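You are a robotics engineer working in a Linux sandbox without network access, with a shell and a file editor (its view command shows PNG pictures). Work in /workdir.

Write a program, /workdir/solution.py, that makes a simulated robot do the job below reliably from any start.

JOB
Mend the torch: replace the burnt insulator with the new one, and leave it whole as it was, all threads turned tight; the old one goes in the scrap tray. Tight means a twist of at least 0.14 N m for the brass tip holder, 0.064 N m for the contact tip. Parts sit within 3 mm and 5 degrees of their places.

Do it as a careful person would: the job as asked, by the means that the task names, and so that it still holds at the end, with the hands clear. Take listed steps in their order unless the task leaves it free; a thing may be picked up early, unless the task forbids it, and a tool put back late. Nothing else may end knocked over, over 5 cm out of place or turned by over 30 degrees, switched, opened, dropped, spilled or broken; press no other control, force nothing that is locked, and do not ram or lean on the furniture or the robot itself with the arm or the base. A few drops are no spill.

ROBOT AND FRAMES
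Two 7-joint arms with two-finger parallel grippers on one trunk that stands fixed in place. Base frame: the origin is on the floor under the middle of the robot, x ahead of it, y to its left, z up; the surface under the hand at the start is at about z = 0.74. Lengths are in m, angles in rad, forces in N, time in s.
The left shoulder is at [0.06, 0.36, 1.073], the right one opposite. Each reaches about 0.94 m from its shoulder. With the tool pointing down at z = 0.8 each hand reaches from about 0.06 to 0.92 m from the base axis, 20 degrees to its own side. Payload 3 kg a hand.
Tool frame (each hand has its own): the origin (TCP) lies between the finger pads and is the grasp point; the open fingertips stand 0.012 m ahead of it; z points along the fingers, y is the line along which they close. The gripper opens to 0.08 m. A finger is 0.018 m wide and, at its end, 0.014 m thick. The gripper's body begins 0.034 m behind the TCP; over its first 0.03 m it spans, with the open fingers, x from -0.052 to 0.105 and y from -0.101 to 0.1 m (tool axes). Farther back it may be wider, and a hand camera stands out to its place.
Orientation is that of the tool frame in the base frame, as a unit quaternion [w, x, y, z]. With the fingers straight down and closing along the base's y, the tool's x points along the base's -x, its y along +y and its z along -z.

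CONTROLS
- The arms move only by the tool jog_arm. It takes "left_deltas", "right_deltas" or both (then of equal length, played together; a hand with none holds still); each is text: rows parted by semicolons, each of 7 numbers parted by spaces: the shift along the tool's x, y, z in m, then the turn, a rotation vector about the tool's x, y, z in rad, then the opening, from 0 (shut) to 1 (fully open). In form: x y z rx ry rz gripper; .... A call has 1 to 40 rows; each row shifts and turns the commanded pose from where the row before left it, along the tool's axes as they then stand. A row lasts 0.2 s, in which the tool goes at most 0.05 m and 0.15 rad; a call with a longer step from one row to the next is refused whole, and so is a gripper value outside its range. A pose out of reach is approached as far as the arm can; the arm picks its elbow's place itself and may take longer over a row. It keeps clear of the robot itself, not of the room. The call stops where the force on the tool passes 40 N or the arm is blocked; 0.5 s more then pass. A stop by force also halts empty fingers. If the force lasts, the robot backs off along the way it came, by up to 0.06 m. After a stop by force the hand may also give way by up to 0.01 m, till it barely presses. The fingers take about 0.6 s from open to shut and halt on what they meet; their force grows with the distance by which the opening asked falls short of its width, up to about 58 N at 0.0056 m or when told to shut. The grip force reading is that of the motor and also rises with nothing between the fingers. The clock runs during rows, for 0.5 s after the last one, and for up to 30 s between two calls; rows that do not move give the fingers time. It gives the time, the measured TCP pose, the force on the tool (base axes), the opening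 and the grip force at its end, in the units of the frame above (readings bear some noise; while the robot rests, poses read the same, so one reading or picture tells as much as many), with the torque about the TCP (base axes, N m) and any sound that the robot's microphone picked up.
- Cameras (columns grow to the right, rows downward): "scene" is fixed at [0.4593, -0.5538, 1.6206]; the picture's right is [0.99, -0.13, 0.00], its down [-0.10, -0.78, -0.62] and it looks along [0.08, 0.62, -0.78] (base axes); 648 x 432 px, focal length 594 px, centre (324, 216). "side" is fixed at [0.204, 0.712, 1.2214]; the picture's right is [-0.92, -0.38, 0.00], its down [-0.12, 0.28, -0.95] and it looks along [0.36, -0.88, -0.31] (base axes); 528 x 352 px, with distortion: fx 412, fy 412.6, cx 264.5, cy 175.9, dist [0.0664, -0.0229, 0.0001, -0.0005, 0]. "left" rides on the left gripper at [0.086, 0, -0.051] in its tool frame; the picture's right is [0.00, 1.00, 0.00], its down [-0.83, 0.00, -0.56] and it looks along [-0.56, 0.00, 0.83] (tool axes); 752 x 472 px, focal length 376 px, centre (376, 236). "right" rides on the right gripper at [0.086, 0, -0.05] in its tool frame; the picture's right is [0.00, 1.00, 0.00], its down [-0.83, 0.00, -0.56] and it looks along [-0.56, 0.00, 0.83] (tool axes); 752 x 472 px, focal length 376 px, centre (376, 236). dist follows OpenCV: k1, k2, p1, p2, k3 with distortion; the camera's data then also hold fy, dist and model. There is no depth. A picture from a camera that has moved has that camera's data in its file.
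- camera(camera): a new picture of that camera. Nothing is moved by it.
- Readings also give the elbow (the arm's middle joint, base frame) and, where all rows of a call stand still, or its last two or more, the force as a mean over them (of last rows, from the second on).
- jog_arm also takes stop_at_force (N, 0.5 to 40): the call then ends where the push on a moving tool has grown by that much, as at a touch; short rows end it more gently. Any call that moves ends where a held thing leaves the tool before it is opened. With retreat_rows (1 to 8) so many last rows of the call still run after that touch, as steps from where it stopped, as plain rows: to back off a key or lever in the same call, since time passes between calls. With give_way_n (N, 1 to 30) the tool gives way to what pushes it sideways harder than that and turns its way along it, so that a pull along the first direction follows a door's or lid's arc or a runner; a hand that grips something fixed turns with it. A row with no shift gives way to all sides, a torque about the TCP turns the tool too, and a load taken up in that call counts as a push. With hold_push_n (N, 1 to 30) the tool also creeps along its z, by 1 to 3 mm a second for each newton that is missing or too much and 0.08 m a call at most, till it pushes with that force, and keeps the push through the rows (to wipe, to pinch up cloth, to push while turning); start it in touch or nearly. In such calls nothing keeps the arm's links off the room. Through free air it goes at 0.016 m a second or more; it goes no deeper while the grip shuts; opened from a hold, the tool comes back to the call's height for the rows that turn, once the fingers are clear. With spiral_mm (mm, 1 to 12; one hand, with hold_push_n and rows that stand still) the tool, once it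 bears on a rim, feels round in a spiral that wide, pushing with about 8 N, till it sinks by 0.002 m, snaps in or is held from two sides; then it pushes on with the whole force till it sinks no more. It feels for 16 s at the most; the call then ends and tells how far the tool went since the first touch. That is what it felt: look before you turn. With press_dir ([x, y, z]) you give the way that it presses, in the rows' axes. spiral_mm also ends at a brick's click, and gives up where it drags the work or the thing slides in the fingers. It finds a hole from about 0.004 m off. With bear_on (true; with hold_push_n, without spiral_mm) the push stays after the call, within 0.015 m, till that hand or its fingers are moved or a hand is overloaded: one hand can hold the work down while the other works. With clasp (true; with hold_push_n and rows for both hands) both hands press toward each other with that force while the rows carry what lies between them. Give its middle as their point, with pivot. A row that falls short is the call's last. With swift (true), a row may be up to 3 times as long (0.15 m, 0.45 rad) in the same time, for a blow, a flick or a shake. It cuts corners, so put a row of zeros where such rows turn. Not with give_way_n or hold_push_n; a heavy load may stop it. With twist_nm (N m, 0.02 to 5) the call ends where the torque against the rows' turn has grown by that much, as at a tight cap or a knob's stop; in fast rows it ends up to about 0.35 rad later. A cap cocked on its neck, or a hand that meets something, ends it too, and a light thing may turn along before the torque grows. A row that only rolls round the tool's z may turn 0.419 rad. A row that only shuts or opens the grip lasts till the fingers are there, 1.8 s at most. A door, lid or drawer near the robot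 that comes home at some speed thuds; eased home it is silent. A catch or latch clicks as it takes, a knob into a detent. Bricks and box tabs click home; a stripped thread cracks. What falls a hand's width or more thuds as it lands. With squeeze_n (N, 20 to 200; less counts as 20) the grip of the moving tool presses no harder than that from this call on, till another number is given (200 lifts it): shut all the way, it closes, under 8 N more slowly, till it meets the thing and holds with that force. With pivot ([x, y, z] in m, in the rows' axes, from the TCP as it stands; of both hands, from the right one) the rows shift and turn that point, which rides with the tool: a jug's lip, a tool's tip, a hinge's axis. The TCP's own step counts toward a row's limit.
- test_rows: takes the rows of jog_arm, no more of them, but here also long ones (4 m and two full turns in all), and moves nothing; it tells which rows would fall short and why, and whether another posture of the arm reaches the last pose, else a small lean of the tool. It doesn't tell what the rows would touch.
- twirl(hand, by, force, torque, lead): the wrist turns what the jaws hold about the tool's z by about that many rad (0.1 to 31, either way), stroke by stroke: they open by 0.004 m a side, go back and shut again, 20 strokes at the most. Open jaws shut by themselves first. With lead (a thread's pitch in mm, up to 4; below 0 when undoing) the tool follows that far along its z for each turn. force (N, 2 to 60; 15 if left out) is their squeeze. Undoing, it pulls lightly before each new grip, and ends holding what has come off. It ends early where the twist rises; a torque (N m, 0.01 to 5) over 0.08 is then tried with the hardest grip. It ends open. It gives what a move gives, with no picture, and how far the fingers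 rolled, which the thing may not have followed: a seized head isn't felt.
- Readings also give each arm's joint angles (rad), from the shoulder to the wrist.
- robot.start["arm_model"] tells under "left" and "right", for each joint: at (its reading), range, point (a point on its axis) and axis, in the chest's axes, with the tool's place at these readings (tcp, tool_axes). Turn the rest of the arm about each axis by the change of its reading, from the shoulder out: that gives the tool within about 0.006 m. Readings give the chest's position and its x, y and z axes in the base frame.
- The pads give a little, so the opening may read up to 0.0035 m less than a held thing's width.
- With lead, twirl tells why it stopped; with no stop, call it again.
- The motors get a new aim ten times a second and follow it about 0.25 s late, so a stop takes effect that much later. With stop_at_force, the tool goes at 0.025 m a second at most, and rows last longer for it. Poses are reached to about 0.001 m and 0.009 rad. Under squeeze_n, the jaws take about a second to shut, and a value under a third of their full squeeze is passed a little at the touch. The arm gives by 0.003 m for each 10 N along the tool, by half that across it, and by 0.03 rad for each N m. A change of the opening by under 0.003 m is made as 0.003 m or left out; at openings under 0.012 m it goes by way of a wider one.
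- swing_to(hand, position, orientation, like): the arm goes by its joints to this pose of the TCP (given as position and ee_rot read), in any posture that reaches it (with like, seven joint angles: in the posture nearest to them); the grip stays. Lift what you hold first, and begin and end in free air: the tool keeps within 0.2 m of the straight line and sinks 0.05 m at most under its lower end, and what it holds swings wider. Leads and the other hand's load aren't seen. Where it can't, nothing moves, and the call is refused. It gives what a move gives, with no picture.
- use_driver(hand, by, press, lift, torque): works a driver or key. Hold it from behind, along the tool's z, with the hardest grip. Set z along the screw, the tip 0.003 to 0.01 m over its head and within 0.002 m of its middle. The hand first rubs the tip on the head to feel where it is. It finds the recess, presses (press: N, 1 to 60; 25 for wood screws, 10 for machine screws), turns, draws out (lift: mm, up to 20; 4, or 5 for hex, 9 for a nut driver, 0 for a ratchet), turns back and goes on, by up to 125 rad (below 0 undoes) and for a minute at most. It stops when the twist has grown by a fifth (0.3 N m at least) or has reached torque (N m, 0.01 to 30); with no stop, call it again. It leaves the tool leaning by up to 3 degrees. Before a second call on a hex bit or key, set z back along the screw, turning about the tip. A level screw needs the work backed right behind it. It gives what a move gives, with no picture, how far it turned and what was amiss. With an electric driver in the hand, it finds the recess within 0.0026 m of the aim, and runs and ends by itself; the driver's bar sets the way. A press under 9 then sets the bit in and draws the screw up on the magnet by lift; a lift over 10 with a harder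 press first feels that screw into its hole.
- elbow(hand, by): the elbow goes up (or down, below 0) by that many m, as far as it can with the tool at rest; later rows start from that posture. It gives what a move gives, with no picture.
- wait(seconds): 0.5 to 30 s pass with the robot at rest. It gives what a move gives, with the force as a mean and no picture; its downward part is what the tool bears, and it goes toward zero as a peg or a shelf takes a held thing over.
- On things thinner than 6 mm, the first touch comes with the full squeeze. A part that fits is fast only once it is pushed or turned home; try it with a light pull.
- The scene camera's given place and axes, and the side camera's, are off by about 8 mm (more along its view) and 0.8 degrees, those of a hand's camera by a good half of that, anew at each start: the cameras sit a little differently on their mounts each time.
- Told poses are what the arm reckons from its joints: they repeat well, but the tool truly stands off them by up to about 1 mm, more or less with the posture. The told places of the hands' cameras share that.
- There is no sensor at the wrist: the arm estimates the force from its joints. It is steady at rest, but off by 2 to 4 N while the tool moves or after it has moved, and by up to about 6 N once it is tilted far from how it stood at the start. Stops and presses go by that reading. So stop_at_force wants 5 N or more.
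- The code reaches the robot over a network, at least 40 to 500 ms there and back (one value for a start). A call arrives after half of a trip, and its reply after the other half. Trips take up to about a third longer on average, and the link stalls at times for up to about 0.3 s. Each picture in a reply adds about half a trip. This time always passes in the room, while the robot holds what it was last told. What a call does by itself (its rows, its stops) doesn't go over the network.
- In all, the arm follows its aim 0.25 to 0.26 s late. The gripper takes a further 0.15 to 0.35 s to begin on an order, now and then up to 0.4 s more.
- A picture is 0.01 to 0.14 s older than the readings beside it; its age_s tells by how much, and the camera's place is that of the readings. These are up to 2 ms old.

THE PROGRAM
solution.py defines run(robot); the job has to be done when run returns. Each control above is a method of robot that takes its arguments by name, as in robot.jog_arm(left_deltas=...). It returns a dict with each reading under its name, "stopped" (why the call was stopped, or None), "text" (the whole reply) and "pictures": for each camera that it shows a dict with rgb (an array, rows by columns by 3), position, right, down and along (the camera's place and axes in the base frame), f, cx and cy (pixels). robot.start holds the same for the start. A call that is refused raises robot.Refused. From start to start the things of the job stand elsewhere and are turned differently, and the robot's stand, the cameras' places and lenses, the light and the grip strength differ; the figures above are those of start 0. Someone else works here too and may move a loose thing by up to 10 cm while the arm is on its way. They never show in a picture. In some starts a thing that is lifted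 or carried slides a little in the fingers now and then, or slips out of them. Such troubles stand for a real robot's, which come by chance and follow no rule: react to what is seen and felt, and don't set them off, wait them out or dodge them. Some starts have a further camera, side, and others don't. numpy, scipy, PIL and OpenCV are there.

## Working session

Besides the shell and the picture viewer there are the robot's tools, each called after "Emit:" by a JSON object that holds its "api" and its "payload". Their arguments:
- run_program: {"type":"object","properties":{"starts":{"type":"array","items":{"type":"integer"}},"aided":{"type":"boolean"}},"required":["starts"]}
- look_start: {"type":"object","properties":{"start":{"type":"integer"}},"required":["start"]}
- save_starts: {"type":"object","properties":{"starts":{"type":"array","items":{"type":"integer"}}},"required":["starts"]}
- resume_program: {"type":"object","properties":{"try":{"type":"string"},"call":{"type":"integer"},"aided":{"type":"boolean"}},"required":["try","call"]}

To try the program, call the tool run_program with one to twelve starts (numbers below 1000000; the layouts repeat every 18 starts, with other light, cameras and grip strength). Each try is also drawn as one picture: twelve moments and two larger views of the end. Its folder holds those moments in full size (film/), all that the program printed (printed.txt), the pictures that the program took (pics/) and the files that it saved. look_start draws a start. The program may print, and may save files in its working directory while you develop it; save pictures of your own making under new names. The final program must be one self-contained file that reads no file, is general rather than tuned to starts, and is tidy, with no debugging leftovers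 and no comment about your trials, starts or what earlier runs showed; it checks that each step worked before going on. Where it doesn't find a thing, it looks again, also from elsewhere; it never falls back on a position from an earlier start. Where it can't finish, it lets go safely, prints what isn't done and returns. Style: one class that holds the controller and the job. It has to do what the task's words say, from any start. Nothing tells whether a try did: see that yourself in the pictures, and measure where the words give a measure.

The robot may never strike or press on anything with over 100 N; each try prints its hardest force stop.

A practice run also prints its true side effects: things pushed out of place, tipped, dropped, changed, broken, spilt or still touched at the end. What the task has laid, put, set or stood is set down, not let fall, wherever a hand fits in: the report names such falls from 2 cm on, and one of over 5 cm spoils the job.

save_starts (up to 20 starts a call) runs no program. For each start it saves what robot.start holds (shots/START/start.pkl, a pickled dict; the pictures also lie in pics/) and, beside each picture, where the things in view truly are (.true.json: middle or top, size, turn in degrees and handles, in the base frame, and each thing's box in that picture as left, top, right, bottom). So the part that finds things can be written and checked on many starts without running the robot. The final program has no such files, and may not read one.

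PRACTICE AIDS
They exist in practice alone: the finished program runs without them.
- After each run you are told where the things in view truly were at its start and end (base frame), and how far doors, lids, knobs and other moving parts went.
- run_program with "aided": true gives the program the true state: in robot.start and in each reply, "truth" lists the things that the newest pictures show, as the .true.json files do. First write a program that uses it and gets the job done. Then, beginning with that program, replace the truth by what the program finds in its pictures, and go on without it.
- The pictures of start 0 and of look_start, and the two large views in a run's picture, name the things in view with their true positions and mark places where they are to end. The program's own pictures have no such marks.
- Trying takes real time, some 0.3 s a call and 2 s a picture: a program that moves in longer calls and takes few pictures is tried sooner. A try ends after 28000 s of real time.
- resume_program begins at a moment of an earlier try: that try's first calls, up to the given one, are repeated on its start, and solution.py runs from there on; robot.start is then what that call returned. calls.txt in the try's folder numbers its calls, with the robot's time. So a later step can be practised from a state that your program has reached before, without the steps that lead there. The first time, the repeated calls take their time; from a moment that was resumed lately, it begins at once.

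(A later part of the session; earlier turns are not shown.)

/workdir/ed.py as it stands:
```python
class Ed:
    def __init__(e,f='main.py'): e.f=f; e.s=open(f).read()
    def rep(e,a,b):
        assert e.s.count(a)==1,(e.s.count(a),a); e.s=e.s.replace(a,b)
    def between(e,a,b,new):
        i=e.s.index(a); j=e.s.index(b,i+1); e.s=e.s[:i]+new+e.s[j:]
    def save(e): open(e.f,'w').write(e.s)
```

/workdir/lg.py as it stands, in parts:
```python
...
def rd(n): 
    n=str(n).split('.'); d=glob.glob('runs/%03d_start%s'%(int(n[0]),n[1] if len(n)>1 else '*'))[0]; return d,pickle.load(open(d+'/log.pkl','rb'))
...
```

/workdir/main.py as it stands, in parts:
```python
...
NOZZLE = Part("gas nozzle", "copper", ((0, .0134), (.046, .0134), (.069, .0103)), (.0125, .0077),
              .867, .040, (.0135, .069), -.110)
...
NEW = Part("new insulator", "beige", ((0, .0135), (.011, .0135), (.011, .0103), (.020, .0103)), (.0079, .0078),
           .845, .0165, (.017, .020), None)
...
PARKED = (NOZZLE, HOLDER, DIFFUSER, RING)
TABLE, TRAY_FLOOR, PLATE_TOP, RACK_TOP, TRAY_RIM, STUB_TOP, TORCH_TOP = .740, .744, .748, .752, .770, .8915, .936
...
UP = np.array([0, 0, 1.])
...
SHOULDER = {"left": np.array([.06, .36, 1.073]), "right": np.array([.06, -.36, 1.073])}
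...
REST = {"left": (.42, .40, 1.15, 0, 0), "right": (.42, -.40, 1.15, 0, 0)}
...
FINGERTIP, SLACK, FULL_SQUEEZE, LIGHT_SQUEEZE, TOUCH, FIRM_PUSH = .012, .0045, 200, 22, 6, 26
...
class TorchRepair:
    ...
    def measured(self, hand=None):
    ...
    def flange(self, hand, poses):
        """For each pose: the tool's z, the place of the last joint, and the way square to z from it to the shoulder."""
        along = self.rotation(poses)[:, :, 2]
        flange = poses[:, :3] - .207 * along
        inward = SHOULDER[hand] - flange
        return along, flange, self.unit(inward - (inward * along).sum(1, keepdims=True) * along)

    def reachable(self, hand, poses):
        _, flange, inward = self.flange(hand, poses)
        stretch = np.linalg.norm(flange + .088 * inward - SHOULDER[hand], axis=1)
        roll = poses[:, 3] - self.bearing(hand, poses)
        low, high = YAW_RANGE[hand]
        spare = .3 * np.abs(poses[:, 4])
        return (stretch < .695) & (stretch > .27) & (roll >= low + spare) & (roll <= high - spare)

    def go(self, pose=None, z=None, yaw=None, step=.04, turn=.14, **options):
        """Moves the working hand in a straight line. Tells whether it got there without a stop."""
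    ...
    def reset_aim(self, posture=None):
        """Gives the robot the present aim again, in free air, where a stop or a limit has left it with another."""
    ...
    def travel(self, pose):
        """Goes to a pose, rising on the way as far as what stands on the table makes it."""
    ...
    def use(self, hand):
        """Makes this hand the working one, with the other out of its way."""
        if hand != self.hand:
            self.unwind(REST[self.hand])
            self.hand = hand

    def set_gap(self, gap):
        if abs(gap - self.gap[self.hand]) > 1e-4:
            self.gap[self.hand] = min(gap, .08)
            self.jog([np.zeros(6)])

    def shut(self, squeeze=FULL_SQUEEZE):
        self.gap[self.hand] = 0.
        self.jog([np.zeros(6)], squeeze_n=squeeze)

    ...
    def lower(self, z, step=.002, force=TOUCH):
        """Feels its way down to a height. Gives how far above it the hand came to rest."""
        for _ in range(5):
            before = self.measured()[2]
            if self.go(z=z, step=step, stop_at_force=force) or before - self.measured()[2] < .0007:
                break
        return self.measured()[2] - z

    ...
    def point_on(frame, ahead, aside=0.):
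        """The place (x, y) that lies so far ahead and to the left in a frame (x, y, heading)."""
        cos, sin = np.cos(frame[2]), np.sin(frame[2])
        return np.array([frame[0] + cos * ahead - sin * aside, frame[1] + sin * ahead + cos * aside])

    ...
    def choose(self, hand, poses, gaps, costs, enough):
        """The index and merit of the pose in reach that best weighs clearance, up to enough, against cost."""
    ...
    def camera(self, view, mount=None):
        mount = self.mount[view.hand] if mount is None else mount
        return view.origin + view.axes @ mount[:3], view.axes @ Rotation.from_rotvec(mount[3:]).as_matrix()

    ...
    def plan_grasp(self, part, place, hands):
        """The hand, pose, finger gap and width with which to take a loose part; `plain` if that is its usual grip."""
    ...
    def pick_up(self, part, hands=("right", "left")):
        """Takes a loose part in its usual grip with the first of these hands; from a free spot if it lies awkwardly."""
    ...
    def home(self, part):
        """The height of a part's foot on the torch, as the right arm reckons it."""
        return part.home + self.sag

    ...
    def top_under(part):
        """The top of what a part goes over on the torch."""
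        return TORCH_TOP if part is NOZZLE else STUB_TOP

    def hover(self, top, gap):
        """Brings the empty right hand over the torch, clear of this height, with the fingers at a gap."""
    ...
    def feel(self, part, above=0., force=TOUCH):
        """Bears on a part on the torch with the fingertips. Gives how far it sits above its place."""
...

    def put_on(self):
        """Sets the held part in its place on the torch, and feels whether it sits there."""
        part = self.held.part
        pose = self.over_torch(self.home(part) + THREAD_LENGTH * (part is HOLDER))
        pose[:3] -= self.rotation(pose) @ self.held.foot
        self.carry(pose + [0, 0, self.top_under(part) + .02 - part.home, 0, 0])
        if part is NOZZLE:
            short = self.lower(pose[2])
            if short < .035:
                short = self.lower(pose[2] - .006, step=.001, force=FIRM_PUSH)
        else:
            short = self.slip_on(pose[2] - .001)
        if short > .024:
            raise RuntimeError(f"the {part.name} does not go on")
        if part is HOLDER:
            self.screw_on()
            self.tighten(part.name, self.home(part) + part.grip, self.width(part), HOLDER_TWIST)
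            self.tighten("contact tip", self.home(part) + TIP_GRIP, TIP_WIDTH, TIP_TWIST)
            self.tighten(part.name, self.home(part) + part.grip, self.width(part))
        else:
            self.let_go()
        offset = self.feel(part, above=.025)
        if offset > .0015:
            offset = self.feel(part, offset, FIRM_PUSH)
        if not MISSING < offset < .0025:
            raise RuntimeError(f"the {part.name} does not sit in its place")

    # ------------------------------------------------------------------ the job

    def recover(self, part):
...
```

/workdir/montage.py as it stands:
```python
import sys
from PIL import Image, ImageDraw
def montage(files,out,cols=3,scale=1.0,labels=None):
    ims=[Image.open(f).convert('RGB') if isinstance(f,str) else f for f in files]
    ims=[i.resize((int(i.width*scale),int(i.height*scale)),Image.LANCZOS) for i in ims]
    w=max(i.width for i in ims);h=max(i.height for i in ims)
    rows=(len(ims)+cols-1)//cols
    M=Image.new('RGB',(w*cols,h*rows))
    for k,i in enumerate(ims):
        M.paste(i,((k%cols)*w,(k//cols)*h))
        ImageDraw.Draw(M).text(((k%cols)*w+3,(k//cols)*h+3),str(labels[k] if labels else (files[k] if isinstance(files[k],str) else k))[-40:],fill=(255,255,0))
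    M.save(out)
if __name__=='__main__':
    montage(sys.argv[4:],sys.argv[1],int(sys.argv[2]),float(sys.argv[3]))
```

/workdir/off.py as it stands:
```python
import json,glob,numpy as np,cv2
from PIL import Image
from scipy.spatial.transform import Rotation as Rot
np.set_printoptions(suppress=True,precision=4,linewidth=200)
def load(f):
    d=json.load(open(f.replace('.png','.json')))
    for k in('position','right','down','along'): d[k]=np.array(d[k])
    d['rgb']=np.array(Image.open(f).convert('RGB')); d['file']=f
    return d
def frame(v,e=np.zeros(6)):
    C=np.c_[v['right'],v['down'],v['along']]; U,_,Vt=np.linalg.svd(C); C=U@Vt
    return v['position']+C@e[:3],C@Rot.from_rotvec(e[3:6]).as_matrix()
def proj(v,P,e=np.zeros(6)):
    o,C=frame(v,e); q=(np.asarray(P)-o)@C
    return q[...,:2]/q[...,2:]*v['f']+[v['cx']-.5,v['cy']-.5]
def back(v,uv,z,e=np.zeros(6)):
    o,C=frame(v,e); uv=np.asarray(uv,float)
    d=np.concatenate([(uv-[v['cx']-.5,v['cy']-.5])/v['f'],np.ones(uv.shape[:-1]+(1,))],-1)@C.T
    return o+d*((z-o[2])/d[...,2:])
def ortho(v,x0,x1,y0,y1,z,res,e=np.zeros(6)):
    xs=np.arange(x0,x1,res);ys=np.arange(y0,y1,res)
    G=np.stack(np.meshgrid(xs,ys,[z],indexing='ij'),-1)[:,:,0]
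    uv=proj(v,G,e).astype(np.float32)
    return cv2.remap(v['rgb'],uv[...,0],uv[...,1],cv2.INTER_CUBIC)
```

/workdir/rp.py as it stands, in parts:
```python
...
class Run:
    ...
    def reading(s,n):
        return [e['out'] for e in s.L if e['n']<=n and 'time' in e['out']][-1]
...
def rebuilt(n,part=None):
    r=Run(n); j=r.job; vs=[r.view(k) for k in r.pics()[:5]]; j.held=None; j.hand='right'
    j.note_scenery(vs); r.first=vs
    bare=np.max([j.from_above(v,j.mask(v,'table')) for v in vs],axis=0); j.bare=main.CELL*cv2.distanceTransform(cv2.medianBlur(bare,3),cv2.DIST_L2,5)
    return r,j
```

```bash
cd /workdir && ls; grep -l test_rows *.py old/*.py 2>/dev/null; cat > exp_reach.py <<'E'

def run(robot):
    np.set_printoptions(suppress=True,precision=3,linewidth=200)
    j=TorchRepair(robot); j.use('left'); j.use('right')
    j.hand='left'; j.travel(REST['left']); j.hand='right'
    for yaw,lean,z in ((0,0,.95),(1.5,0,.95),(0,-.45,.93),(3.0,.45,.93)):
        b=-.25; d=np.array([np.cos(b),np.sin(b)])
        j.travel([*(SHOULDER['right'][:2]+.7*d),z,b+yaw,lean])
        for r in np.arange(.76,.92,.01):
            pose=np.array([*(SHOULDER['right'][:2]+r*d),z,b+yaw,lean]); j.go(pose,step=.01)
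            _,fl,inw=j.flange('right',pose[None]); st=np.linalg.norm(fl+.088*inw-SHOULDER['right'])
            err=j.measured()-pose
            if st>.68: print(yaw,lean,round(r,2),'stretch %.3f'%st,err*1000,'j4 %.2f'%j.reading['right_joint angles'][3],np.array(j.reading['right_wrist_force']),j.reading['stopped'])
            if np.abs(err[:3]).max()>.005: break
        j.aim['right']=j.measured(); j.aim_is_exact['right']=False; j.reset_aim()
E
cat main.py exp_reach.py > solution.py
```

```text
dev.py
ds.py
e1.py
e2.py
e3.py
ed.py
exp_drop.py
exp_slip.py
fk.py
last.sh
lg.py
lib.py
main.py
mk.sh
montage.py
o1.txt
o2.py
o3.py
o4.py
o5.py
off.py
old
pics
rp.py
runs
rw1.py
rw2.py
rw3.py
rw4.py
rw5.py
rw6.py
shots
slides.py
sm.py
solution.py
start0
t1.py
t10.py
t11.py
t12.py
t13.py
t14.py
t15.py
t16.py
t17.py
t18.pkl
t18.py
t19.py
t2.py
t20.py
t21.py
t3.py
t4.py
t5.py
t6.py
t7.py
t8.py
t9.py
tmp
```

Emit:
{"api": "run_program", "payload": {"starts": [9], "aided": true}}

```text
start 9: the program ran to its end; ended at 79 s after 57 calls; force stops 0; side effects: none; picture: runs/023_start9/film.png
truly, at the start (base frame, m): new insulator middle [0.798, -0.033, 0.75], turned 134.0 degrees; steel nozzle ring middle [0.69, -0.15, 0.861], turned -90.0 degrees; contact tip middle [0.69, -0.15, 0.917], turned -90.0 degrees; gas nozzle middle [0.69, -0.15, 0.902], turned -90.0 degrees; burnt insulator middle [0.69, -0.15, 0.855], turned -90.0 degrees; torch scrap top [0.678, 0.132, 0.744], turned -76.0 degrees; scrap tray middle [0.678, 0.132, 0.755], turned -76.0 degrees
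truly, at the end (base frame, m): new insulator middle [0.798, -0.033, 0.75], turned 134.0 degrees; steel nozzle ring middle [0.69, -0.15, 0.861], turned -90.0 degrees; gas nozzle middle [0.69, -0.15, 0.902], turned -90.0 degrees; burnt insulator middle [0.69, -0.15, 0.855], turned -90.0 degrees; torch scrap top [0.678, 0.132, 0.744], turned -76.0 degrees
0 0 0.77 stretch 0.687 [-0.663  0.001  0.     3.273 -2.232] j4 1.08 [-0.2 -0.7 -0.7] None
0 0 0.78 stretch 0.697 [-0.152  0.875  0.1    3.272 -4.217] j4 0.98 [-0.2 -1.3 -0.4] None
0 0 0.79 stretch 0.707 [-0.541  0.549  0.     3.272 -4.217] j4 0.85 [-0.7 -1.2  1. ] None
0 0 0.8 stretch 0.717 [-0.43   0.023  0.5    3.272 -4.217] j4 0.67 [-0.5 -0.4  0.7] None
0 0 0.81 stretch 0.727 [-6.919  2.197  0.     3.273 -2.232] j4 0.50 [-0.8 -1.3  0.4] None
1.5 0 0.77 stretch 0.687 [-0.263  0.001  0.1   -2.997  2.079] j4 1.06 [-0.6 -1.7  0.8] None
1.5 0 0.78 stretch 0.697 [-0.252 -0.425  0.    -2.995  0.912] j4 0.95 [-1.3 -2.3  1.7] None
1.5 0 0.79 stretch 0.707 [-0.041  0.249 -0.3   -2.995  0.912] j4 0.83 [ 0.1 -1.7  0.7] None
1.5 0 0.8 stretch 0.717 [-0.43   0.223  0.3   -2.997  2.079] j4 0.61 [-0.1 -0.4  0.9] None
1.5 0 0.81 stretch 0.727 [-7.119  1.897 -0.5    4.211 -0.446] j4 0.47 [-0.6 -1.   0.2] None
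0 -0.45 0.85 stretch 0.681 [-0.376 -0.307  0.1    0.937 -1.385] j4 1.13 [ 1.3 -2.5 -1.4] None
0 -0.45 0.86 stretch 0.691 [-0.865 -0.233 -0.1    0.937 -1.385] j4 1.04 [ 0.3 -0.5  0.8] None
0 -0.45 0.87 stretch 0.701 [-0.754  0.341  0.6    0.937 -1.385] j4 0.94 [ 0.8 -0.9 -0.1] None
0 -0.45 0.88 stretch 0.711 [-0.343 -0.585  0.2    0.937 -1.385] j4 0.78 [ 0.5 -2.3 -0.8] None
0 -0.45 0.89 stretch 0.721 [-1.232  0.89  -1.4    1.07   2.926] j4 0.45 [ 0.2 -0.8 -1.2] None
0 -0.45 0.9 stretch 0.731 [-11.021   3.264  -0.1     0.937  -1.385] j4 0.45 [ 1.  -2.4  0.1] None
3.0 0.45 0.85 stretch 0.682 [-0.176  0.193 -0.9   -0.642 -1.724] j4 1.04 [ 0.  -1.3 -1.2] None
3.0 0.45 0.86 stretch 0.692 [-0.665  0.067  0.1   -0.642 -1.724] j4 0.96 [ 0.  -2.   0.9] None
3.0 0.45 0.87 stretch 0.702 [-0.454 -0.259 -0.3   -2.554 -1.812] j4 0.84 [ 1.7 -1.1 -1. ] None
3.0 0.45 0.88 stretch 0.712 [-0.443 -0.485  0.3   -2.554 -1.812] j4 0.69 [-1.2 -1.5  0.4] None
3.0 0.45 0.89 stretch 0.722 [-2.532  0.79   0.5    1.359  0.276] j4 0.41 [ 1.2 -0.8 -0.5] None
3.0 0.45 0.9 stretch 0.732 [-11.921   2.364   0.5    -5.11    2.744] j4 0.51 [ 0.1 -1.8 -0.1] None
```

```bash
cd /workdir && sed -i 's/stretch < .695/stretch < .71/' main.py && cat > t22.py <<'E'
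import sys
from rp import *
from main import *
r,j=rebuilt('22.45'); part=NEW; j.stem=j.top_under(part)
for p in PARKED: j.places[p]=SimpleNamespace(foot=np.r_[j.point_on(j.rack,p.peg),RACK_TOP],axis=UP)
for s in [[0.87, 0.033], [0.849, -0.052], [0.84, -0.067], [0.853, -0.043], [0.88, 0.003], [.895,-.033],[.86,-.1],[.84,-.12],[.798,-.033],[.82,-.08]]:
    try: p=j.plan_grasp(part,SimpleNamespace(foot=np.r_[s,TABLE],axis=UP,upright=True),['right','left']); print(s,p.hand,p.pose,p.gap,p.width,p.slack,round(p.merit,4))
    except RuntimeError: print(s,'no')
E
python3 t22.py
```

```text
[0.87, 0.033] left [ 0.8661  0.0336  0.7563 -3.3     0.6   ] 0.039 0.027 0.0045 -0.004
[0.849, -0.052] no
[0.84, -0.067] right [ 0.8379 -0.0672  0.7662  0.1    -0.3   ] 0.033 0.0206 0.0045 0.0006
[0.853, -0.043] right [ 0.852  -0.0425  0.759   2.7     0.75  ] 0.039 0.027 0.0045 -0.0055
[0.88, 0.003] no
[0.895, -0.033] no
[0.86, -0.1] no
[0.84, -0.12] right [ 0.839  -0.1202  0.7664  3.3     0.15  ] 0.033 0.0206 0.0045 0.0008
[0.798, -0.033] right [ 0.7972 -0.0337  0.7544  0.7    -0.15  ] 0.039 0.027 0.0045 0.0026
[0.82, -0.08] right [ 0.8191 -0.0805  0.7664  3.6     0.15  ] 0.033 0.0206 0.0045 0.0007
```

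```bash
cd /workdir && cat > e4.py <<'E'
from ed import Ed
e=Ed()
e.rep("def choose(self, hand, poses, gaps, costs, enough):","def choose(self, hand, poses, gaps, costs, enough, least=.0005):")
e.rep("merits[some] = np.where(room > .0005, merit, -np.inf)","merits[some] = np.where(room > least, merit, -np.inf)")
e.between('''        plans = []
        for rank, hand in enumerate(hands):''','''    def pick_up(''','''        plans = []
        for least in (.0005, -.008):
            for rank, hand in enumerate(hands):
                best, merit = self.choose(hand, options[:, :5], options[:, 5], options[:, 6] + .004 * rank, .006, least)
                if best is not None:
                    gap, _, width, slack, plain = options[best, 5:]
                    plans.append(SimpleNamespace(hand=hand, pose=options[best, :5], gap=gap, width=width, slack=slack,
                                                 plain=plain, merit=merit))
            if plans:
                return max(plans, key=lambda plan: plan.merit)
        raise RuntimeError(f"the {part.name} lies where no hand can take it")

''')
e.save()
E
python3 e4.py; python3 t22.py | grep -v "^\[0.8[47],"; python3 - <<'E'
import lg,numpy as np,glob,pickle
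np.set_printoptions(suppress=True,precision=1,linewidth=200)
for run in ('21.1','21.6','21.8','21.13','19.4','19.17','18.28','18.20','18.31','18.25'):
    d,L=lg.rd(run); seq=[]
    t0=[t for e in L for t in e['out'].get('truth',[]) if t['name']=='gas nozzle'][0]
    for e in L[-30:]:
        for t in e['out'].get('truth',[]):
            if t['name']=='gas nozzle' and t['centre'][2]<.905 and t['centre'][2]>.89:
                s='%s t%s'%((np.array(t['centre'])-t0['centre'])*1000,t.get('tilt'))
                if not seq or seq[-1][1]!=s: seq.append((e['where'][-3],s))
    print(run,seq)
print(t0)
E
```

```text
[0.849, -0.052] right [ 0.8422 -0.0531  0.7647  3.3     0.3   ] 0.033 0.0206 0.0045 -0.0079
[0.853, -0.043] right [ 0.852  -0.0425  0.759   2.7     0.75  ] 0.039 0.027 0.0045 -0.0055
[0.88, 0.003] no
[0.895, -0.033] no
[0.86, -0.1] right [ 0.8534 -0.1017  0.7557  3.4     0.3   ] 0.039 0.027 0.0045 -0.0117
[0.798, -0.033] right [ 0.7972 -0.0337  0.7544  0.7    -0.15  ] 0.039 0.027 0.0045 0.0026
[0.82, -0.08] right [ 0.8191 -0.0805  0.7664  3.6     0.15  ] 0.033 0.0206 0.0045 0.0007
21.1 [('lower', '[ 0.  0. -1.] t0')]
21.6 [('lower', '[0. 0. 0.] t0'), ('lower', '[ 0.  0. -1.] t0')]
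21.8 [('lower', '[ 0.  0. -1.] t0')]
21.13 [('lower', '[ 1.  0. -1.] t0'), ('let_go', '[0. 0. 0.] t1'), ('lower', '[ 0.  0. -1.] t0')]
19.4 [('lower', '[ 1.  0. -1.] t0'), ('let_go', '[2. 0. 0.] t3'), ('lower', '[2. 0. 0.] t2')]
19.17 [('lower', '[ 1.  0. -1.] t0'), ('let_go', '[1. 0. 0.] t0'), ('lower', '[ 1.  0. -1.] t0')]
18.28 []
18.20 []
18.31 []
18.25 []
{'name': 'gas nozzle', 'centre': [0.59, -0.15, 0.902], 'size': [0.027, 0.027, 0.069], 'yaw': -90.0, 'tilt': 0, 'foot_top_z': [0.867, 0.936]}
```

```bash
cd /workdir && python3 lg.py 22.46 362 380 | cut -c1-150;  python3 lg.py 22.43 393 408 | cut -c1-150; tail -1 runs/022_start46/notes.txt | cut -c1-100; python3 - <<'E'
import sys; sys.path.insert(0,'/workdir')
from PIL import Image
import glob
print(glob.glob('/workdir/runs/022_start46/*'), sorted(glob.glob('/workdir/runs/022_start46/film/*'))[-4:])
E
```

```text
362 jog_ put_on/carry/travel/go                  t708 r p[ 640.7 -149.  1003.8] y1.45 F[ 0.2 -0.3 -1.7] g26.2/49 
363 jog_ put_on/carry/travel/go                  t709 r p[ 640.8 -149.4  996.8] y1.44 F[ 1.9  1.3 -1.1] g26.2/49 
364 jog_ put_on/lower/go                         t718 r p[ 641.3 -149.8  922.5] y1.45 F[ 1.5  1.1 -0.1] g26.2/49 STOP
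365 jog_ put_on/lower/go                         t720 r p[ 641.3 -149.8  922.5] y1.44 F[2.2 1.2 0.4] g26.2/49 STOP
366 jog_ put_on/lower/go                         t725 r p[ 641.3 -149.7  906.6] y1.44 F[-3.2 -0.9 10.6] g26.2/49  heard: snap
367 jog_ put_on/let_go/go                        t726 r p[ 641.3 -149.7  906.6] y1.44 F[0.2 0.8 1.1] g26.2/49 
368 jog_ put_on/let_go/set_gap                   t727 r p[ 640.8 -149.2  906.3] y1.44 F[ 0.   0.7 -1.3] g36.3/0 
369 jog_ put_on/feel/hover/go                    t729 r p[ 640.7 -149.9  982.5] y1.44 F[ 0.5  0.7 -2.7] g36.3/0 
370 jog_ put_on/feel/hover/go                    t730 r p[ 640.7 -149.8  982.3] y1.44 F[ 0.5  0.7 -2.6] g36.3/0 
371 swin put_on/feel/hover                       t731 r p[ 640.7 -149.8  982.4] y1.44 F[ 0.4  0.6 -2.6] g36.3/0 
372 jog_ put_on/feel/hover/set_gap               t732 r p[ 640.7 -149.8  982.4] y1.44 F[ 0.5  0.6 -2.6] g13.3/0 
373 jog_ put_on/feel/lower/go                    t737 r p[ 640.6 -149.6  949.4] y1.44 F[ 0.5 -0.3  0.2] g13.3/0 STOP
374 jog_ put_on/feel/lower/go                    t739 r p[ 640.9 -149.4  949.3] y1.44 F[ 0.7  0.  -1.1] g13.3/0 STOP
375 jog_ put_on/feel/go                          t740 r p[ 640.7 -149.9  983.7] y1.44 F[ 1.   1.2 -0.3] g13.3/0 
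376 jog_ _run_code/back_off/set_gap              t741 r p[ 640.7 -150.   983.5] y1.44 F[ 1.   1.5 -0.2] g21.3/0 
377 jog_ _run_code/back_off/go                   t743 r p[ 640.8 -149.7 1013. ] y1.44 F[ 0.8 -0.3 -3.1] g21.3/0 
378 jog_ _run_code/travel/go                     t746 r p[ 420.6 -400.7 1149. ] y-0.00 F[ 1.9 -1.1 -1.1] g21.3/0 
379 swin _run_module_as_main/_run_code/travel    t747 r p[ 420.5 -400.2 1149.8] y0.01 F[ 2.1 -0.6 -0.1] g21.3/0 
393 jog_ put_on/carry/travel/go                  t808 r p[ 590.  -149.  1001.9] y1.48 F[-1.7  0.9 -1.1] g26.6/52 
394 jog_ put_on/carry/travel/go                  t809 r p[ 589.5 -148.7  996.6] y1.48 F[ 0.1  1.1 -0.8] g26.6/52 
395 jog_ put_on/lower/go                         t818 r p[ 589.8 -149.6  921. ] y1.48 F[-0.9  1.  -4.1] g26.6/52 STOP
396 jog_ put_on/lower/go                         t820 r p[ 590.4 -149.4  916. ] y1.48 F[ 0.5  0.5 -0.6] g26.6/52 STOP
397 jog_ put_on/lower/go                         t821 r p[ 590.5 -149.4  915.7] y1.48 F[ 1.   0.6 -0.3] g26.6/52 STOP
398 jog_ put_on/lower/go                         t825 r p[ 590.3 -149.8  906.8] y1.48 F[-2.1 -0.5 12.3] g26.6/52  heard: snap
399 jog_ put_on/let_go/go                        t826 r p[ 590.3 -149.9  906.8] y1.48 F[ 2.5  2.2 -2.5] g26.6/52 
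400 jog_ put_on/let_go/set_gap                   t828 r p[ 590.4 -149.9  906.8] y1.48 F[-0.5  1.  -0.1] g35.7/0 
401 jog_ put_on/feel/hover/go                    t830 r p[ 590.1 -149.9  983.5] y1.48 F[ 0.1  0.8 -0.4] g35.7/0 
402 jog_ put_on/feel/hover/go                    t831 r p[ 590.  -149.5  983.3] y1.48 F[-0.1  1.  -0.3] g35.7/0 
403 swin put_on/feel/hover                       t832 r p[ 590.  -149.6  983.3] y1.48 F[ 0.   0.9 -0.3] g35.7/0 
404 jog_ put_on/feel/hover/set_gap               t834 r p[ 590.  -149.6  983.3] y1.48 F[-0.1  1.  -0.2] g13.6/0 
405 jog_ put_on/feel/lower/go                    t839 r p[ 590.3 -149.6  948.9] y1.48 F[-1.7  0.7  0.9] g13.6/0 STOP
406 jog_ put_on/feel/lower/go                    t840 r p[ 590.4 -149.6  948.9] y1.48 F[-1.5  0.9  0.7] g13.6/0 STOP
407 jog_ put_on/feel/go                          t842 r p[ 589.9 -149.5  983.1] y1.48 F[-1.3  1.  -1.2] g13.6/0 
408 jog_ _run_code/back_off/set_gap              t843 r p[ 589.8 -149.4  983. ] y1.48 F[-1.3  1.2 -1.2] g21.7/0 
calls axis [ 0.6407 -0.1498] torch [ 0.6412 -0.1496 -0.001 ] rack [ 0.6408 -0.3697  1.5714] mount {'
['/workdir/runs/022_start46/film', '/workdir/runs/022_start46/calls.txt', '/workdir/runs/022_start46/solution.py', '/workdir/runs/022_start46/notes.txt', '/workdir/runs/022_start46/printed.txt', '/workdir/runs/022_start46/pics', '/workdir/runs/022_start46/log.pkl', '/workdir/runs/022_start46/film.png'] ['/workdir/runs/022_start46/film/08_418s.png', '/workdir/runs/022_start46/film/09_515s.png', '/workdir/runs/022_start46/film/10_682s.png', '/workdir/runs/022_start46/film/11_747s.png']
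```

```bash
cd /workdir && cat > exp_tilt.py <<'E'

def run(robot):
    np.set_printoptions(suppress=True,precision=4,linewidth=200)
    j=TorchRepair(robot); j.axis=np.array([.6407,-.1498]); j.sag=.0005; j.gap['right']=.0135
    def show(tag):
        o=robot.camera(camera='right')
        print(tag,[(t['name'][:9],t['centre'],t.get('tilt'),t.get('foot_top_z')) for t in o['truth'] if 'nozzle' in t['name']],np.array(j.reading['right_position']))
    show('start')
    print(j.feel(NOZZLE,0,FIRM_PUSH)); show('firm push')
    print(j.feel(NOZZLE,0,FIRM_PUSH)); show('firm push')
    for turn in (0,1.57):
        j.hover(TORCH_TOP,.039); j.go(yaw=j.aim['right'][3]-turn); j.lower(.915,step=.004); j.shut(LIGHT_SQUEEZE); show('shut'); j.set_gap(.039); show('open')
    j.hover(TORCH_TOP,.039); robot.wait(seconds=5); show('end')
E
cat main.py exp_tilt.py > solution.py
```

```text
(no output)
```

Emit:
{"api": "resume_program", "payload": {"try": "022_start46", "call": 375, "aided": true}}

```text
start 46: the program ran to its end; ended at 792 s after 35 calls; force stops 0; side effects: none; picture: runs/024_start46/film.png
truly, at the start (base frame, m): new insulator middle [0.75, -0.093, 0.755], turned -74.0 degrees; steel nozzle ring middle [0.64, -0.15, 0.861], turned -90.0 degrees; contact tip middle [0.64, -0.15, 0.917], turned -90.0 degrees; gas nozzle middle [0.64, -0.15, 0.902], turned -90.0 degrees; burnt insulator middle [0.64, -0.15, 0.855], turned -90.0 degrees; torch scrap top [0.554, 0.045, 0.744], turned 75.0 degrees
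truly, at the end (base frame, m): new insulator middle [0.641, -0.15, 0.855], turned -19.0 degrees; steel nozzle ring middle [0.641, -0.15, 0.861], turned -91.0 degrees; contact tip middle [0.64, -0.15, 0.917], turned -28.0 degrees; gas nozzle middle [0.641, -0.15, 0.902], turned -89.0 degrees; burnt insulator middle [0.553, 0.042, 0.754], turned -29.0 degrees; torch scrap top [0.554, 0.045, 0.744], turned 75.0 degrees; scrap tray middle [0.554, 0.045, 0.755], turned 75.0 degrees; leaflet middle [0.931, -0.131, 0.873], turned -105.0 degrees
start [('steel noz', [0.64, -0.15, 0.862], 1, [0.856, 0.867]), ('gas nozzl', [0.642, -0.15, 0.902], 3, [0.867, 0.937])] [ 0.6406 -0.1501  0.9835]
0.0007000000000001571
firm push [('steel noz', [0.64, -0.15, 0.862], 2, [0.856, 0.868]), ('gas nozzl', [0.642, -0.15, 0.902], 2, [0.867, 0.937])] [ 0.6404 -0.1496  0.9578]
0.00010000000000011215
firm push [('steel noz', [0.641, -0.15, 0.862], 1, [0.856, 0.867]), ('gas nozzl', [0.641, -0.15, 0.902], 1, [0.867, 0.936])] [ 0.6403 -0.1498  0.9578]
shut [('steel noz', [0.641, -0.15, 0.861], 0, [0.856, 0.867]), ('gas nozzl', [0.641, -0.15, 0.902], 0, [0.867, 0.936])] [ 0.6407 -0.1496  0.9151]
open [('steel noz', [0.641, -0.15, 0.861], 0, [0.856, 0.867]), ('gas nozzl', [0.641, -0.15, 0.902], 0, [0.867, 0.936])] [ 0.6407 -0.1496  0.9151]
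shut [('steel noz', [0.641, -0.15, 0.861], 0, [0.856, 0.867]), ('gas nozzl', [0.641, -0.15, 0.902], 0, [0.867, 0.936])] [ 0.6406 -0.1494  0.9148]
open [('steel noz', [0.641, -0.15, 0.861], 0, [0.856, 0.867]), ('gas nozzl', [0.641, -0.15, 0.902], 0, [0.867, 0.936])] [ 0.6406 -0.1494  0.9148]
end [('steel noz', [0.641, -0.15, 0.861], 0, [0.856, 0.867]), ('gas nozzl', [0.641, -0.15, 0.902], 0, [0.867, 0.936])] [ 0.6406 -0.1497  0.958 ]
```

```bash
cd /workdir && cat > e5.py <<'E'
from ed import Ed
e=Ed()
e.rep('''    def put_on(self):''','''    def straighten(self):
        """Squeezes the nozzle lightly from two sides, as its snap lets it lean."""
        gap = self.width(NOZZLE) + .012
        self.hover(TORCH_TOP, gap)
        self.lower(self.home(NOZZLE) + NOZZLE.grip + .008, step=.004)
        for turn in (0, np.pi / 2):
            self.go(yaw=self.aim["right"][3] - turn, turn=.3)
            self.shut(LIGHT_SQUEEZE)
            self.set_gap(gap)

    def put_on(self):''')
e.rep('''            raise RuntimeError(f"the {part.name} does not sit in its place")
''','''            raise RuntimeError(f"the {part.name} does not sit in its place")
        if part is NOZZLE:
            self.straighten()
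''')
e.save()
E
python3 e5.py && cat main.py dev.py > solution.py && python3 -c "import solution"
```

```text
(no output)
```

Emit:
{"api": "run_program", "payload": {"starts": [48,49,50,51,52,53,54,55,56,57,58,63]}}

```text
start 48: the program ran to its end; ended at 942 s after 475 calls; force stops 0; side effects: none; picture: runs/025_start48/film.png
truly, at the start (base frame, m): new insulator middle [0.723, 0.19, 0.75], turned 145.0 degrees; steel nozzle ring middle [0.69, -0.05, 0.861], turned -90.0 degrees; contact tip middle [0.69, -0.05, 0.917], turned -90.0 degrees; gas nozzle middle [0.69, -0.05, 0.902], turned -90.0 degrees; burnt insulator middle [0.69, -0.05, 0.855], turned -90.0 degrees; torch scrap top [0.574, 0.175, 0.744], turned -81.0 degrees; scrap tray middle [0.574, 0.175, 0.755], turned -81.0 degrees
truly, at the end (base frame, m): new insulator middle [0.69, -0.05, 0.855], turned 127.0 degrees; steel nozzle ring middle [0.69, -0.051, 0.861], turned -92.0 degrees; gas diffuser middle [0.69, -0.05, 0.874], turned -93.0 degrees; brass tip holder middle [0.69, -0.05, 0.895], turned -168.0 degrees; contact tip middle [0.69, -0.05, 0.917], turned -168.0 degrees; gas nozzle middle [0.69, -0.05, 0.902], turned -90.0 degrees; burnt insulator middle [0.573, 0.175, 0.754], turned -151.0 degrees; torch scrap top [0.574, 0.175, 0.744], turned -81.0 degrees
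  [273 t=506] put_on/carry/travel/go [] stopped in row 7 (right hand): the held thing left the tool
Mishap: the tip holder slipped out of the fingers
The torch is mended and the burnt insulator is in the scrap tray.
calls 475 time 942.2 cpu 61

start 49: the program ran to its end; ended at 645 s after 344 calls; force stops 0; side effects: none; picture: runs/025_start49/film.png
truly, at the start (base frame, m): new insulator middle [0.56, 0.028, 0.75], turned 100.0 degrees; steel nozzle ring middle [0.64, -0.1, 0.861], turned -90.0 degrees; contact tip middle [0.64, -0.1, 0.917], turned -90.0 degrees; gas nozzle middle [0.64, -0.1, 0.902], turned -90.0 degrees; burnt insulator middle [0.64, -0.1, 0.855], turned -90.0 degrees; torch scrap top [0.613, 0.185, 0.744], turned -82.0 degrees; scrap tray middle [0.613, 0.185, 0.755], turned -82.0 degrees
truly, at the end (base frame, m): new insulator middle [0.64, -0.1, 0.855], turned 106.0 degrees; steel nozzle ring middle [0.64, -0.1, 0.861], turned -88.0 degrees; contact tip middle [0.64, -0.1, 0.917], turned -29.0 degrees; gas nozzle middle [0.639, -0.1, 0.902], turned -90.0 degrees; burnt insulator middle [0.612, 0.186, 0.754], turned -148.0 degrees; torch scrap top [0.613, 0.185, 0.744], turned -82.0 degrees
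The torch is mended and the burnt insulator is in the scrap tray.
calls 344 time 644.8 cpu 21

start 50: the program ran to its end; ended at 635 s after 348 calls; force stops 0; side effects: none; picture: runs/025_start50/film.png
truly, at the start (base frame, m): new insulator middle [0.646, -0.101, 0.75], turned -54.0 degrees; steel nozzle ring middle [0.69, -0.2, 0.861], turned -90.0 degrees; contact tip middle [0.69, -0.2, 0.917], turned -90.0 degrees; gas nozzle middle [0.69, -0.2, 0.902], turned -90.0 degrees; burnt insulator middle [0.69, -0.2, 0.855], turned -90.0 degrees; torch scrap top [0.571, 0.04, 0.744], turned -55.0 degrees; scrap tray middle [0.571, 0.04, 0.755], turned -55.0 degrees
truly, at the end (base frame, m): new insulator middle [0.69, -0.2, 0.855], turned -52.0 degrees; steel nozzle ring middle [0.69, -0.2, 0.861], turned -93.0 degrees; contact tip middle [0.69, -0.2, 0.917], turned -27.0 degrees; gas nozzle middle [0.69, -0.2, 0.901], turned -90.0 degrees; burnt insulator middle [0.572, 0.039, 0.754], turned -109.0 degrees; torch scrap top [0.571, 0.04, 0.744], turned -55.0 degrees
The torch is mended and the burnt insulator is in the scrap tray.
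calls 348 time 635.4 cpu 22

start 51: the program ran to its end; ended at 608 s after 344 calls; force stops 0; side effects: none; picture: runs/025_start51/film.png
truly, at the start (base frame, m): new insulator middle [0.545, 0.022, 0.75], turned -72.0 degrees; steel nozzle ring middle [0.59, -0.15, 0.861], turned -90.0 degrees; contact tip middle [0.59, -0.15, 0.917], turned -90.0 degrees; gas nozzle middle [0.59, -0.15, 0.902], turned -90.0 degrees; burnt insulator middle [0.59, -0.15, 0.855], turned -90.0 degrees; torch scrap top [0.531, 0.129, 0.744], turned -79.0 degrees
truly, at the end (base frame, m): new insulator middle [0.59, -0.149, 0.855], turned -75.0 degrees; steel nozzle ring middle [0.59, -0.149, 0.861], turned -91.0 degrees; contact tip middle [0.59, -0.15, 0.917], turned -25.0 degrees; gas nozzle middle [0.59, -0.15, 0.902], turned -89.0 degrees; burnt insulator middle [0.53, 0.13, 0.754], turned -146.0 degrees; torch scrap top [0.531, 0.129, 0.744], turned -79.0 degrees
The torch is mended and the burnt insulator is in the scrap tray.
calls 344 time 607.7 cpu 20

start 52: the program ran to its end; ended at 622 s after 347 calls; force stops 0; side effects: none; picture: runs/025_start52/film.png
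truly, at the start (base frame, m): new insulator middle [0.488, -0.111, 0.75], turned -156.0 degrees; steel nozzle ring middle [0.59, -0.2, 0.861], turned -90.0 degrees; contact tip middle [0.59, -0.2, 0.917], turned -90.0 degrees; gas nozzle middle [0.59, -0.2, 0.902], turned -90.0 degrees; burnt insulator middle [0.59, -0.2, 0.855], turned -90.0 degrees; torch scrap top [0.517, 0.018, 0.744], turned -109.0 degrees
truly, at the end (base frame, m): new insulator middle [0.59, -0.199, 0.855], turned -163.0 degrees; steel nozzle ring middle [0.59, -0.2, 0.861], turned -91.0 degrees; contact tip middle [0.59, -0.2, 0.917], turned -27.0 degrees; gas nozzle middle [0.59, -0.2, 0.901], turned -90.0 degrees; burnt insulator middle [0.517, 0.021, 0.754], turned -32.0 degrees; torch scrap top [0.517, 0.018, 0.744], turned -109.0 degrees
The torch is mended and the burnt insulator is in the scrap tray.
calls 347 time 621.7 cpu 22

start 53: the program ran to its end; ended at 716 s after 374 calls; force stops 0; side effects: none; picture: runs/025_start53/film.png
truly, at the start (base frame, m): new insulator middle [0.601, 0.115, 0.75], turned 161.0 degrees; steel nozzle ring middle [0.69, -0.05, 0.861], turned -90.0 degrees; contact tip middle [0.69, -0.05, 0.917], turned -90.0 degrees; gas nozzle middle [0.69, -0.05, 0.902], turned -90.0 degrees; burnt insulator middle [0.69, -0.05, 0.855], turned -90.0 degrees; torch scrap top [0.743, 0.221, 0.744], turned 76.0 degrees
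truly, at the end (base frame, m): new insulator middle [0.691, -0.05, 0.855], turned 163.0 degrees; steel nozzle ring middle [0.69, -0.049, 0.861], turned -91.0 degrees; gas nozzle middle [0.691, -0.05, 0.901], turned -90.0 degrees; burnt insulator middle [0.745, 0.222, 0.754], turned -42.0 degrees; torch scrap top [0.743, 0.221, 0.744], turned 76.0 degrees
The torch is mended and the burnt insulator is in the scrap tray.
calls 374 time 716.0 cpu 27

start 54: the program ran to its end; ended at 726 s after 364 calls; force stops 0; side effects: none; picture: runs/025_start54/film.png
truly, at the start (base frame, m): new insulator middle [0.57, -0.001, 0.75], turned 67.0 degrees; steel nozzle ring middle [0.59, -0.1, 0.861], turned -90.0 degrees; contact tip middle [0.59, -0.1, 0.917], turned -90.0 degrees; gas nozzle middle [0.59, -0.1, 0.902], turned -90.0 degrees; burnt insulator middle [0.59, -0.1, 0.855], turned -90.0 degrees; torch scrap top [0.467, 0.049, 0.744], turned 2.0 degrees
truly, at the end (base frame, m): new insulator middle [0.591, -0.1, 0.855], turned -6.0 degrees; steel nozzle ring middle [0.591, -0.1, 0.861], turned -90.0 degrees; contact tip middle [0.59, -0.1, 0.917], turned -26.0 degrees; gas nozzle middle [0.591, -0.1, 0.902], turned -90.0 degrees; burnt insulator middle [0.472, 0.05, 0.754], turned -87.0 degrees; torch scrap top [0.467, 0.049, 0.744], turned 2.0 degrees
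The torch is mended and the burnt insulator is in the scrap tray.
calls 364 time 726.1 cpu 22

start 55: the program ran to its end; ended at 619 s after 353 calls; force stops 0; side effects: none; picture: runs/025_start55/film.png
truly, at the start (base frame, m): new insulator middle [0.527, -0.018, 0.75], turned -104.0 degrees; steel nozzle ring middle [0.59, -0.1, 0.861], turned -90.0 degrees; contact tip middle [0.59, -0.1, 0.917], turned -90.0 degrees; gas nozzle middle [0.59, -0.1, 0.902], turned -90.0 degrees; burnt insulator middle [0.59, -0.1, 0.855], turned -90.0 degrees; torch scrap top [0.526, 0.153, 0.744], turned -80.0 degrees; scrap tray middle [0.526, 0.153, 0.755], turned -80.0 degrees
truly, at the end (base frame, m): new insulator middle [0.59, -0.1, 0.855], turned -108.0 degrees; steel nozzle ring middle [0.59, -0.1, 0.861], turned -91.0 degrees; contact tip middle [0.59, -0.1, 0.917], turned -28.0 degrees; gas nozzle middle [0.59, -0.1, 0.902], turned -89.0 degrees; burnt insulator middle [0.527, 0.154, 0.754], turned -145.0 degrees; torch scrap top [0.526, 0.153, 0.744], turned -80.0 degrees
The torch is mended and the burnt insulator is in the scrap tray.
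calls 353 time 618.9 cpu 23

start 56: the program ran to its end; ended at 827 s after 423 calls; force stops 0; side effects: none; picture: runs/025_start56/film.png
truly, at the start (base frame, m): new insulator middle [0.629, -0.069, 0.75], turned -157.0 degrees; steel nozzle ring middle [0.74, -0.15, 0.861], turned -90.0 degrees; contact tip middle [0.74, -0.15, 0.917], turned -90.0 degrees; gas nozzle middle [0.74, -0.15, 0.902], turned -90.0 degrees; burnt insulator middle [0.74, -0.15, 0.855], turned -90.0 degrees; torch scrap top [0.677, 0.144, 0.744], turned -113.0 degrees; scrap tray middle [0.677, 0.144, 0.755], turned -113.0 degrees
truly, at the end (base frame, m): new insulator middle [0.74, -0.15, 0.855], turned -141.0 degrees; steel nozzle ring middle [0.74, -0.15, 0.861], turned -94.0 degrees; contact tip middle [0.74, -0.15, 0.917], turned -28.0 degrees; gas nozzle middle [0.741, -0.15, 0.901], turned -90.0 degrees; burnt insulator middle [0.678, 0.145, 0.754], turned -27.0 degrees; torch scrap top [0.677, 0.144, 0.744], turned -113.0 degrees
  [142 t=256] scrap/carry/travel/go ['heard: thud'] stopped in row 4 (right hand): the held thing left the tool
Mishap: the burnt insulator slipped out of the fingers
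  [203 t=376] put_on/carry/travel/go ['heard: thud'] stopped in row 6 (right hand): the held thing left the tool
Mishap: the new insulator slipped out of the fingers
The torch is mended and the burnt insulator is in the scrap tray.
calls 423 time 826.9 cpu 36

start 57: the program ran to its end; ended at 735 s after 387 calls; force stops 0; side effects: none; picture: runs/025_start57/film.png
truly, at the start (base frame, m): new insulator middle [0.677, -0.225, 0.75], turned -141.0 degrees; steel nozzle ring middle [0.64, -0.15, 0.861], turned -90.0 degrees; contact tip middle [0.64, -0.15, 0.917], turned -90.0 degrees; gas nozzle middle [0.64, -0.15, 0.902], turned -90.0 degrees; burnt insulator middle [0.64, -0.15, 0.855], turned -90.0 degrees; torch scrap top [0.661, 0.133, 0.744], turned 159.0 degrees; scrap tray middle [0.661, 0.133, 0.755], turned 159.0 degrees
truly, at the end (base frame, m): new insulator middle [0.64, -0.15, 0.855], turned -128.0 degrees; steel nozzle ring middle [0.64, -0.15, 0.861], turned -90.0 degrees; contact tip middle [0.64, -0.15, 0.917], turned -28.0 degrees; gas nozzle middle [0.641, -0.15, 0.902], turned -89.0 degrees; burnt insulator middle [0.662, 0.134, 0.754], turned -88.0 degrees; torch scrap top [0.661, 0.133, 0.744], turned 159.0 degrees
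  [172 t=306] set_down/carry/travel/go ['heard: thud'] stopped in row 11 (right hand): the held thing left the tool
Mishap: the new insulator slipped out of the fingers
The torch is mended and the burnt insulator is in the scrap tray.
calls 387 time 735.3 cpu 33

start 58: the program ran to its end; ended at 713 s after 376 calls; force stops 0; side effects: none; picture: runs/025_start58/film.png
truly, at the start (base frame, m): new insulator middle [0.694, -0.171, 0.758], turned -164.0 degrees; steel nozzle ring middle [0.59, -0.2, 0.861], turned -90.0 degrees; contact tip middle [0.59, -0.2, 0.917], turned -90.0 degrees; gas nozzle middle [0.59, -0.2, 0.902], turned -90.0 degrees; burnt insulator middle [0.59, -0.2, 0.855], turned -90.0 degrees; torch scrap top [0.524, 0.083, 0.744], turned -100.0 degrees; scrap tray middle [0.524, 0.083, 0.755], turned -100.0 degrees
truly, at the end (base frame, m): new insulator middle [0.59, -0.2, 0.855], turned -160.0 degrees; steel nozzle ring middle [0.59, -0.2, 0.861], turned -91.0 degrees; contact tip middle [0.59, -0.2, 0.917], turned -27.0 degrees; gas nozzle middle [0.59, -0.2, 0.902], turned -91.0 degrees; burnt insulator middle [0.524, 0.084, 0.754], turned -21.0 degrees; torch scrap top [0.524, 0.083, 0.744], turned -100.0 degrees
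The torch is mended and the burnt insulator is in the scrap tray.
calls 376 time 713.1 cpu 29

start 63: the program ran to its end; ended at 1081 s after 482 calls; force stops 0; side effects: none; picture: runs/025_start63/film.png
truly, at the start (base frame, m): new insulator middle [0.798, -0.033, 0.75], turned 134.0 degrees; steel nozzle ring middle [0.69, -0.15, 0.861], turned -90.0 degrees; contact tip middle [0.69, -0.15, 0.917], turned -90.0 degrees; gas nozzle middle [0.69, -0.15, 0.902], turned -90.0 degrees; burnt insulator middle [0.69, -0.15, 0.855], turned -90.0 degrees; torch scrap top [0.678, 0.132, 0.744], turned -76.0 degrees; scrap tray middle [0.678, 0.132, 0.755], turned -76.0 degrees
truly, at the end (base frame, m): new insulator middle [0.691, -0.15, 0.855], turned 179.0 degrees; steel nozzle ring middle [0.69, -0.15, 0.861], turned -91.0 degrees; gas nozzle middle [0.691, -0.15, 0.902], turned -69.0 degrees; burnt insulator middle [0.676, 0.133, 0.754], turned -143.0 degrees; torch scrap top [0.678, 0.132, 0.744], turned -76.0 degrees
Mishap: the gas nozzle slipped out of the fingers
The torch is mended and the burnt insulator is in the scrap tray.
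calls 482 time 1081.0 cpu 70
```

```bash
cd /workdir && grep -v "touch; \|touch$" runs/025_start48/notes.txt | cut -c1-190 | sed -n '/slipped\|left the tool/,$p' | head -50; echo; grep -v "touch; \|touch$" runs/025_start63/notes.txt | cut -c1-190 | tail -32
```

```text
  [273 t=506] put_on/carry/travel/go [] stopped in row 7 (right hand): the held thing left the tool
[284] feel tip holder () -6.7 cpu 0.0
[304] match tip holder near [ 0.608  -0.182   0.7648] -> [ 0.6042 -0.1906  0.7487] [-0.3731 -0.9259 -0.0591] up False cpu 3.4
[304] plan_grasp right [ 0.6042 -0.1906  0.7557  1.1877  0.    ] gap 0.029 w 0.017 slack 0.004 plain 0 merit -0.0047 cpu 3.7
[321] match tip holder near [ 0.4561 -0.0472  0.7487] -> [ 0.4571 -0.051   0.7483] [-0.9852 -0.1304 -0.1113] up False cpu 3.6
[321] plan_grasp right [ 0.4808 -0.0478  0.758   0.1316  0.    ] gap 0.031 w 0.019 slack 0.004 plain 0 merit -0.0050 cpu 3.9
[339] match tip holder near [ 0.4567 -0.0477  0.7505] -> [ 0.4544 -0.0503  0.7487] [-0.9962 -0.0589 -0.0633] up False cpu 4.1
[339] plan_grasp right [ 0.4354 -0.0514  0.756   3.2007  0.75  ] gap 0.024 w 0.012 slack 0.004 plain 0 merit -0.0028 cpu 4.3
[358] match tip holder near [ 0.4405 -0.0483  0.7665] -> [ 0.4421 -0.0501  0.7655] [0. 0. 1.] up True cpu 2.9
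[358] plan_grasp right [ 0.4421 -0.0501  0.7615  1.5     0.    ] gap 0.031 w 0.019 slack 0.004 plain 1 merit 0.0072 cpu 1.1
[369] slip_on 0.7 cpu 0.0
  [402 t=792] <module>/run/run/put_on [] the twist at the wrist rose to the torque asked for
  [414 t=825] <module>/run/run/put_on [] the twist at the wrist rose to the torque asked for
[434] feel tip holder () 0.1 cpu 0.0
  [451 t=902] run/put_on/lower/go ['heard: snap'] 
[460] feel gas nozzle () -0.2 cpu 0.0
calls 475 time 942.2 cpu 61
calls axis [ 0.69   -0.0506] torch [ 0.6906 -0.0509 -0.003 ] rack [ 0.6899 -0.271   1.5705] mount {'left': array([-0.0023,  0.0021, -0.0015,  0.0025,  0.003 ,  0.0099]), 'right': array([-0.0

[84] match gas nozzle near [ 0.564  -0.468   0.7692] -> [ 0.5714 -0.4931  0.7534] [-0.3745  0.9272 -0.0027] up False cpu 4.1
[84] plan_grasp right [ 0.5673 -0.4831  0.7585  1.9547  0.75  ] gap 0.039 w 0.027 slack 0.004 plain 0 merit 0.0001 cpu 6.3
[96] match gas nozzle near [ 0.5714 -0.4931  0.7534] -> None cpu 4.2
[118] match gas nozzle near [ 0.752  -0.132   0.7692] -> None cpu 3.1
[124] match gas nozzle near [ 0.78   -0.152   0.7692] -> None cpu 4.2
[130] match gas nozzle near [0.694  0.076  0.7692] -> None cpu 2.6
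[147] match gas nozzle near [ 0.556  -0.58    0.7692] -> [ 0.562  -0.5543  0.7535] [ 0.2384  0.9711 -0.0096] up False cpu 3.3
[147] plan_grasp right [ 0.5645 -0.5439  0.7586  1.3301  0.75  ] gap 0.039 w 0.027 slack 0.004 plain 0 merit 0.0002 cpu 3.8
[164] match gas nozzle near [ 0.4563 -0.0638  0.7755] -> [ 0.4565 -0.0654  0.7745] [0. 0. 1.] up True cpu 4.2
[164] plan_grasp right [ 0.4565 -0.0654  0.78    1.4     0.    ] gap 0.039 w 0.027 slack 0.004 plain 1 merit 0.0072 cpu 1.9
[173] slip_on 1.5 cpu 0.0
[212] slip_on 1.3 cpu 0.0
[229] slip_on 1.4 cpu 0.0
[246] slip_on 1.9 cpu 0.0
[279] match new insulator near [ 0.796 -0.032  0.75 ] -> [ 0.7992 -0.0328  0.75  ] [0. 0. 1.] up True cpu 3.0
[279] plan_grasp right [ 0.7984 -0.0335  0.7544  0.7    -0.15  ] gap 0.039 w 0.027 slack 0.004 plain 0 merit 0.0026 cpu 1.4
[300] match new insulator near [ 0.456  -0.0482  0.75  ] -> [ 0.4563 -0.0481  0.75  ] [0. 0. 1.] up True cpu 3.3
[300] plan_grasp right [ 0.4563 -0.0481  0.7565  1.4     0.    ] gap 0.039 w 0.027 slack 0.004 plain 1 merit 0.0068 cpu 1.1
[309] slip_on 0.5 cpu 0.0
[317] feel new insulator () 0.0 cpu 0.0
[332] slip_on 0.3 cpu 0.0
[340] feel nozzle ring () 0.1 cpu 0.0
[355] slip_on 0.7 cpu 0.0
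[363] feel diffuser () 0.0 cpu 0.0
[376] slip_on 0.4 cpu 0.0
  [409 t=915] <module>/run/run/put_on [] the twist at the wrist rose to the torque asked for
  [421 t=950] <module>/run/run/put_on [] the twist at the wrist rose to the torque asked for
[441] feel tip holder () -0.0 cpu 0.0
  [458 t=1035] run/put_on/lower/go ['heard: snap'] 
[467] feel gas nozzle () 0.9 cpu 0.0
calls 482 time 1081.0 cpu 70
calls axis [ 0.6911 -0.1501] torch [ 0.6919 -0.1499 -0.0015] rack [ 0.6913 -0.37    1.5704] mount {'left': array([0., 0., 0., 0., 0., 0.]), 'right': array([ 0.003 ,  0.0021, -0.0062,  0.0062
```

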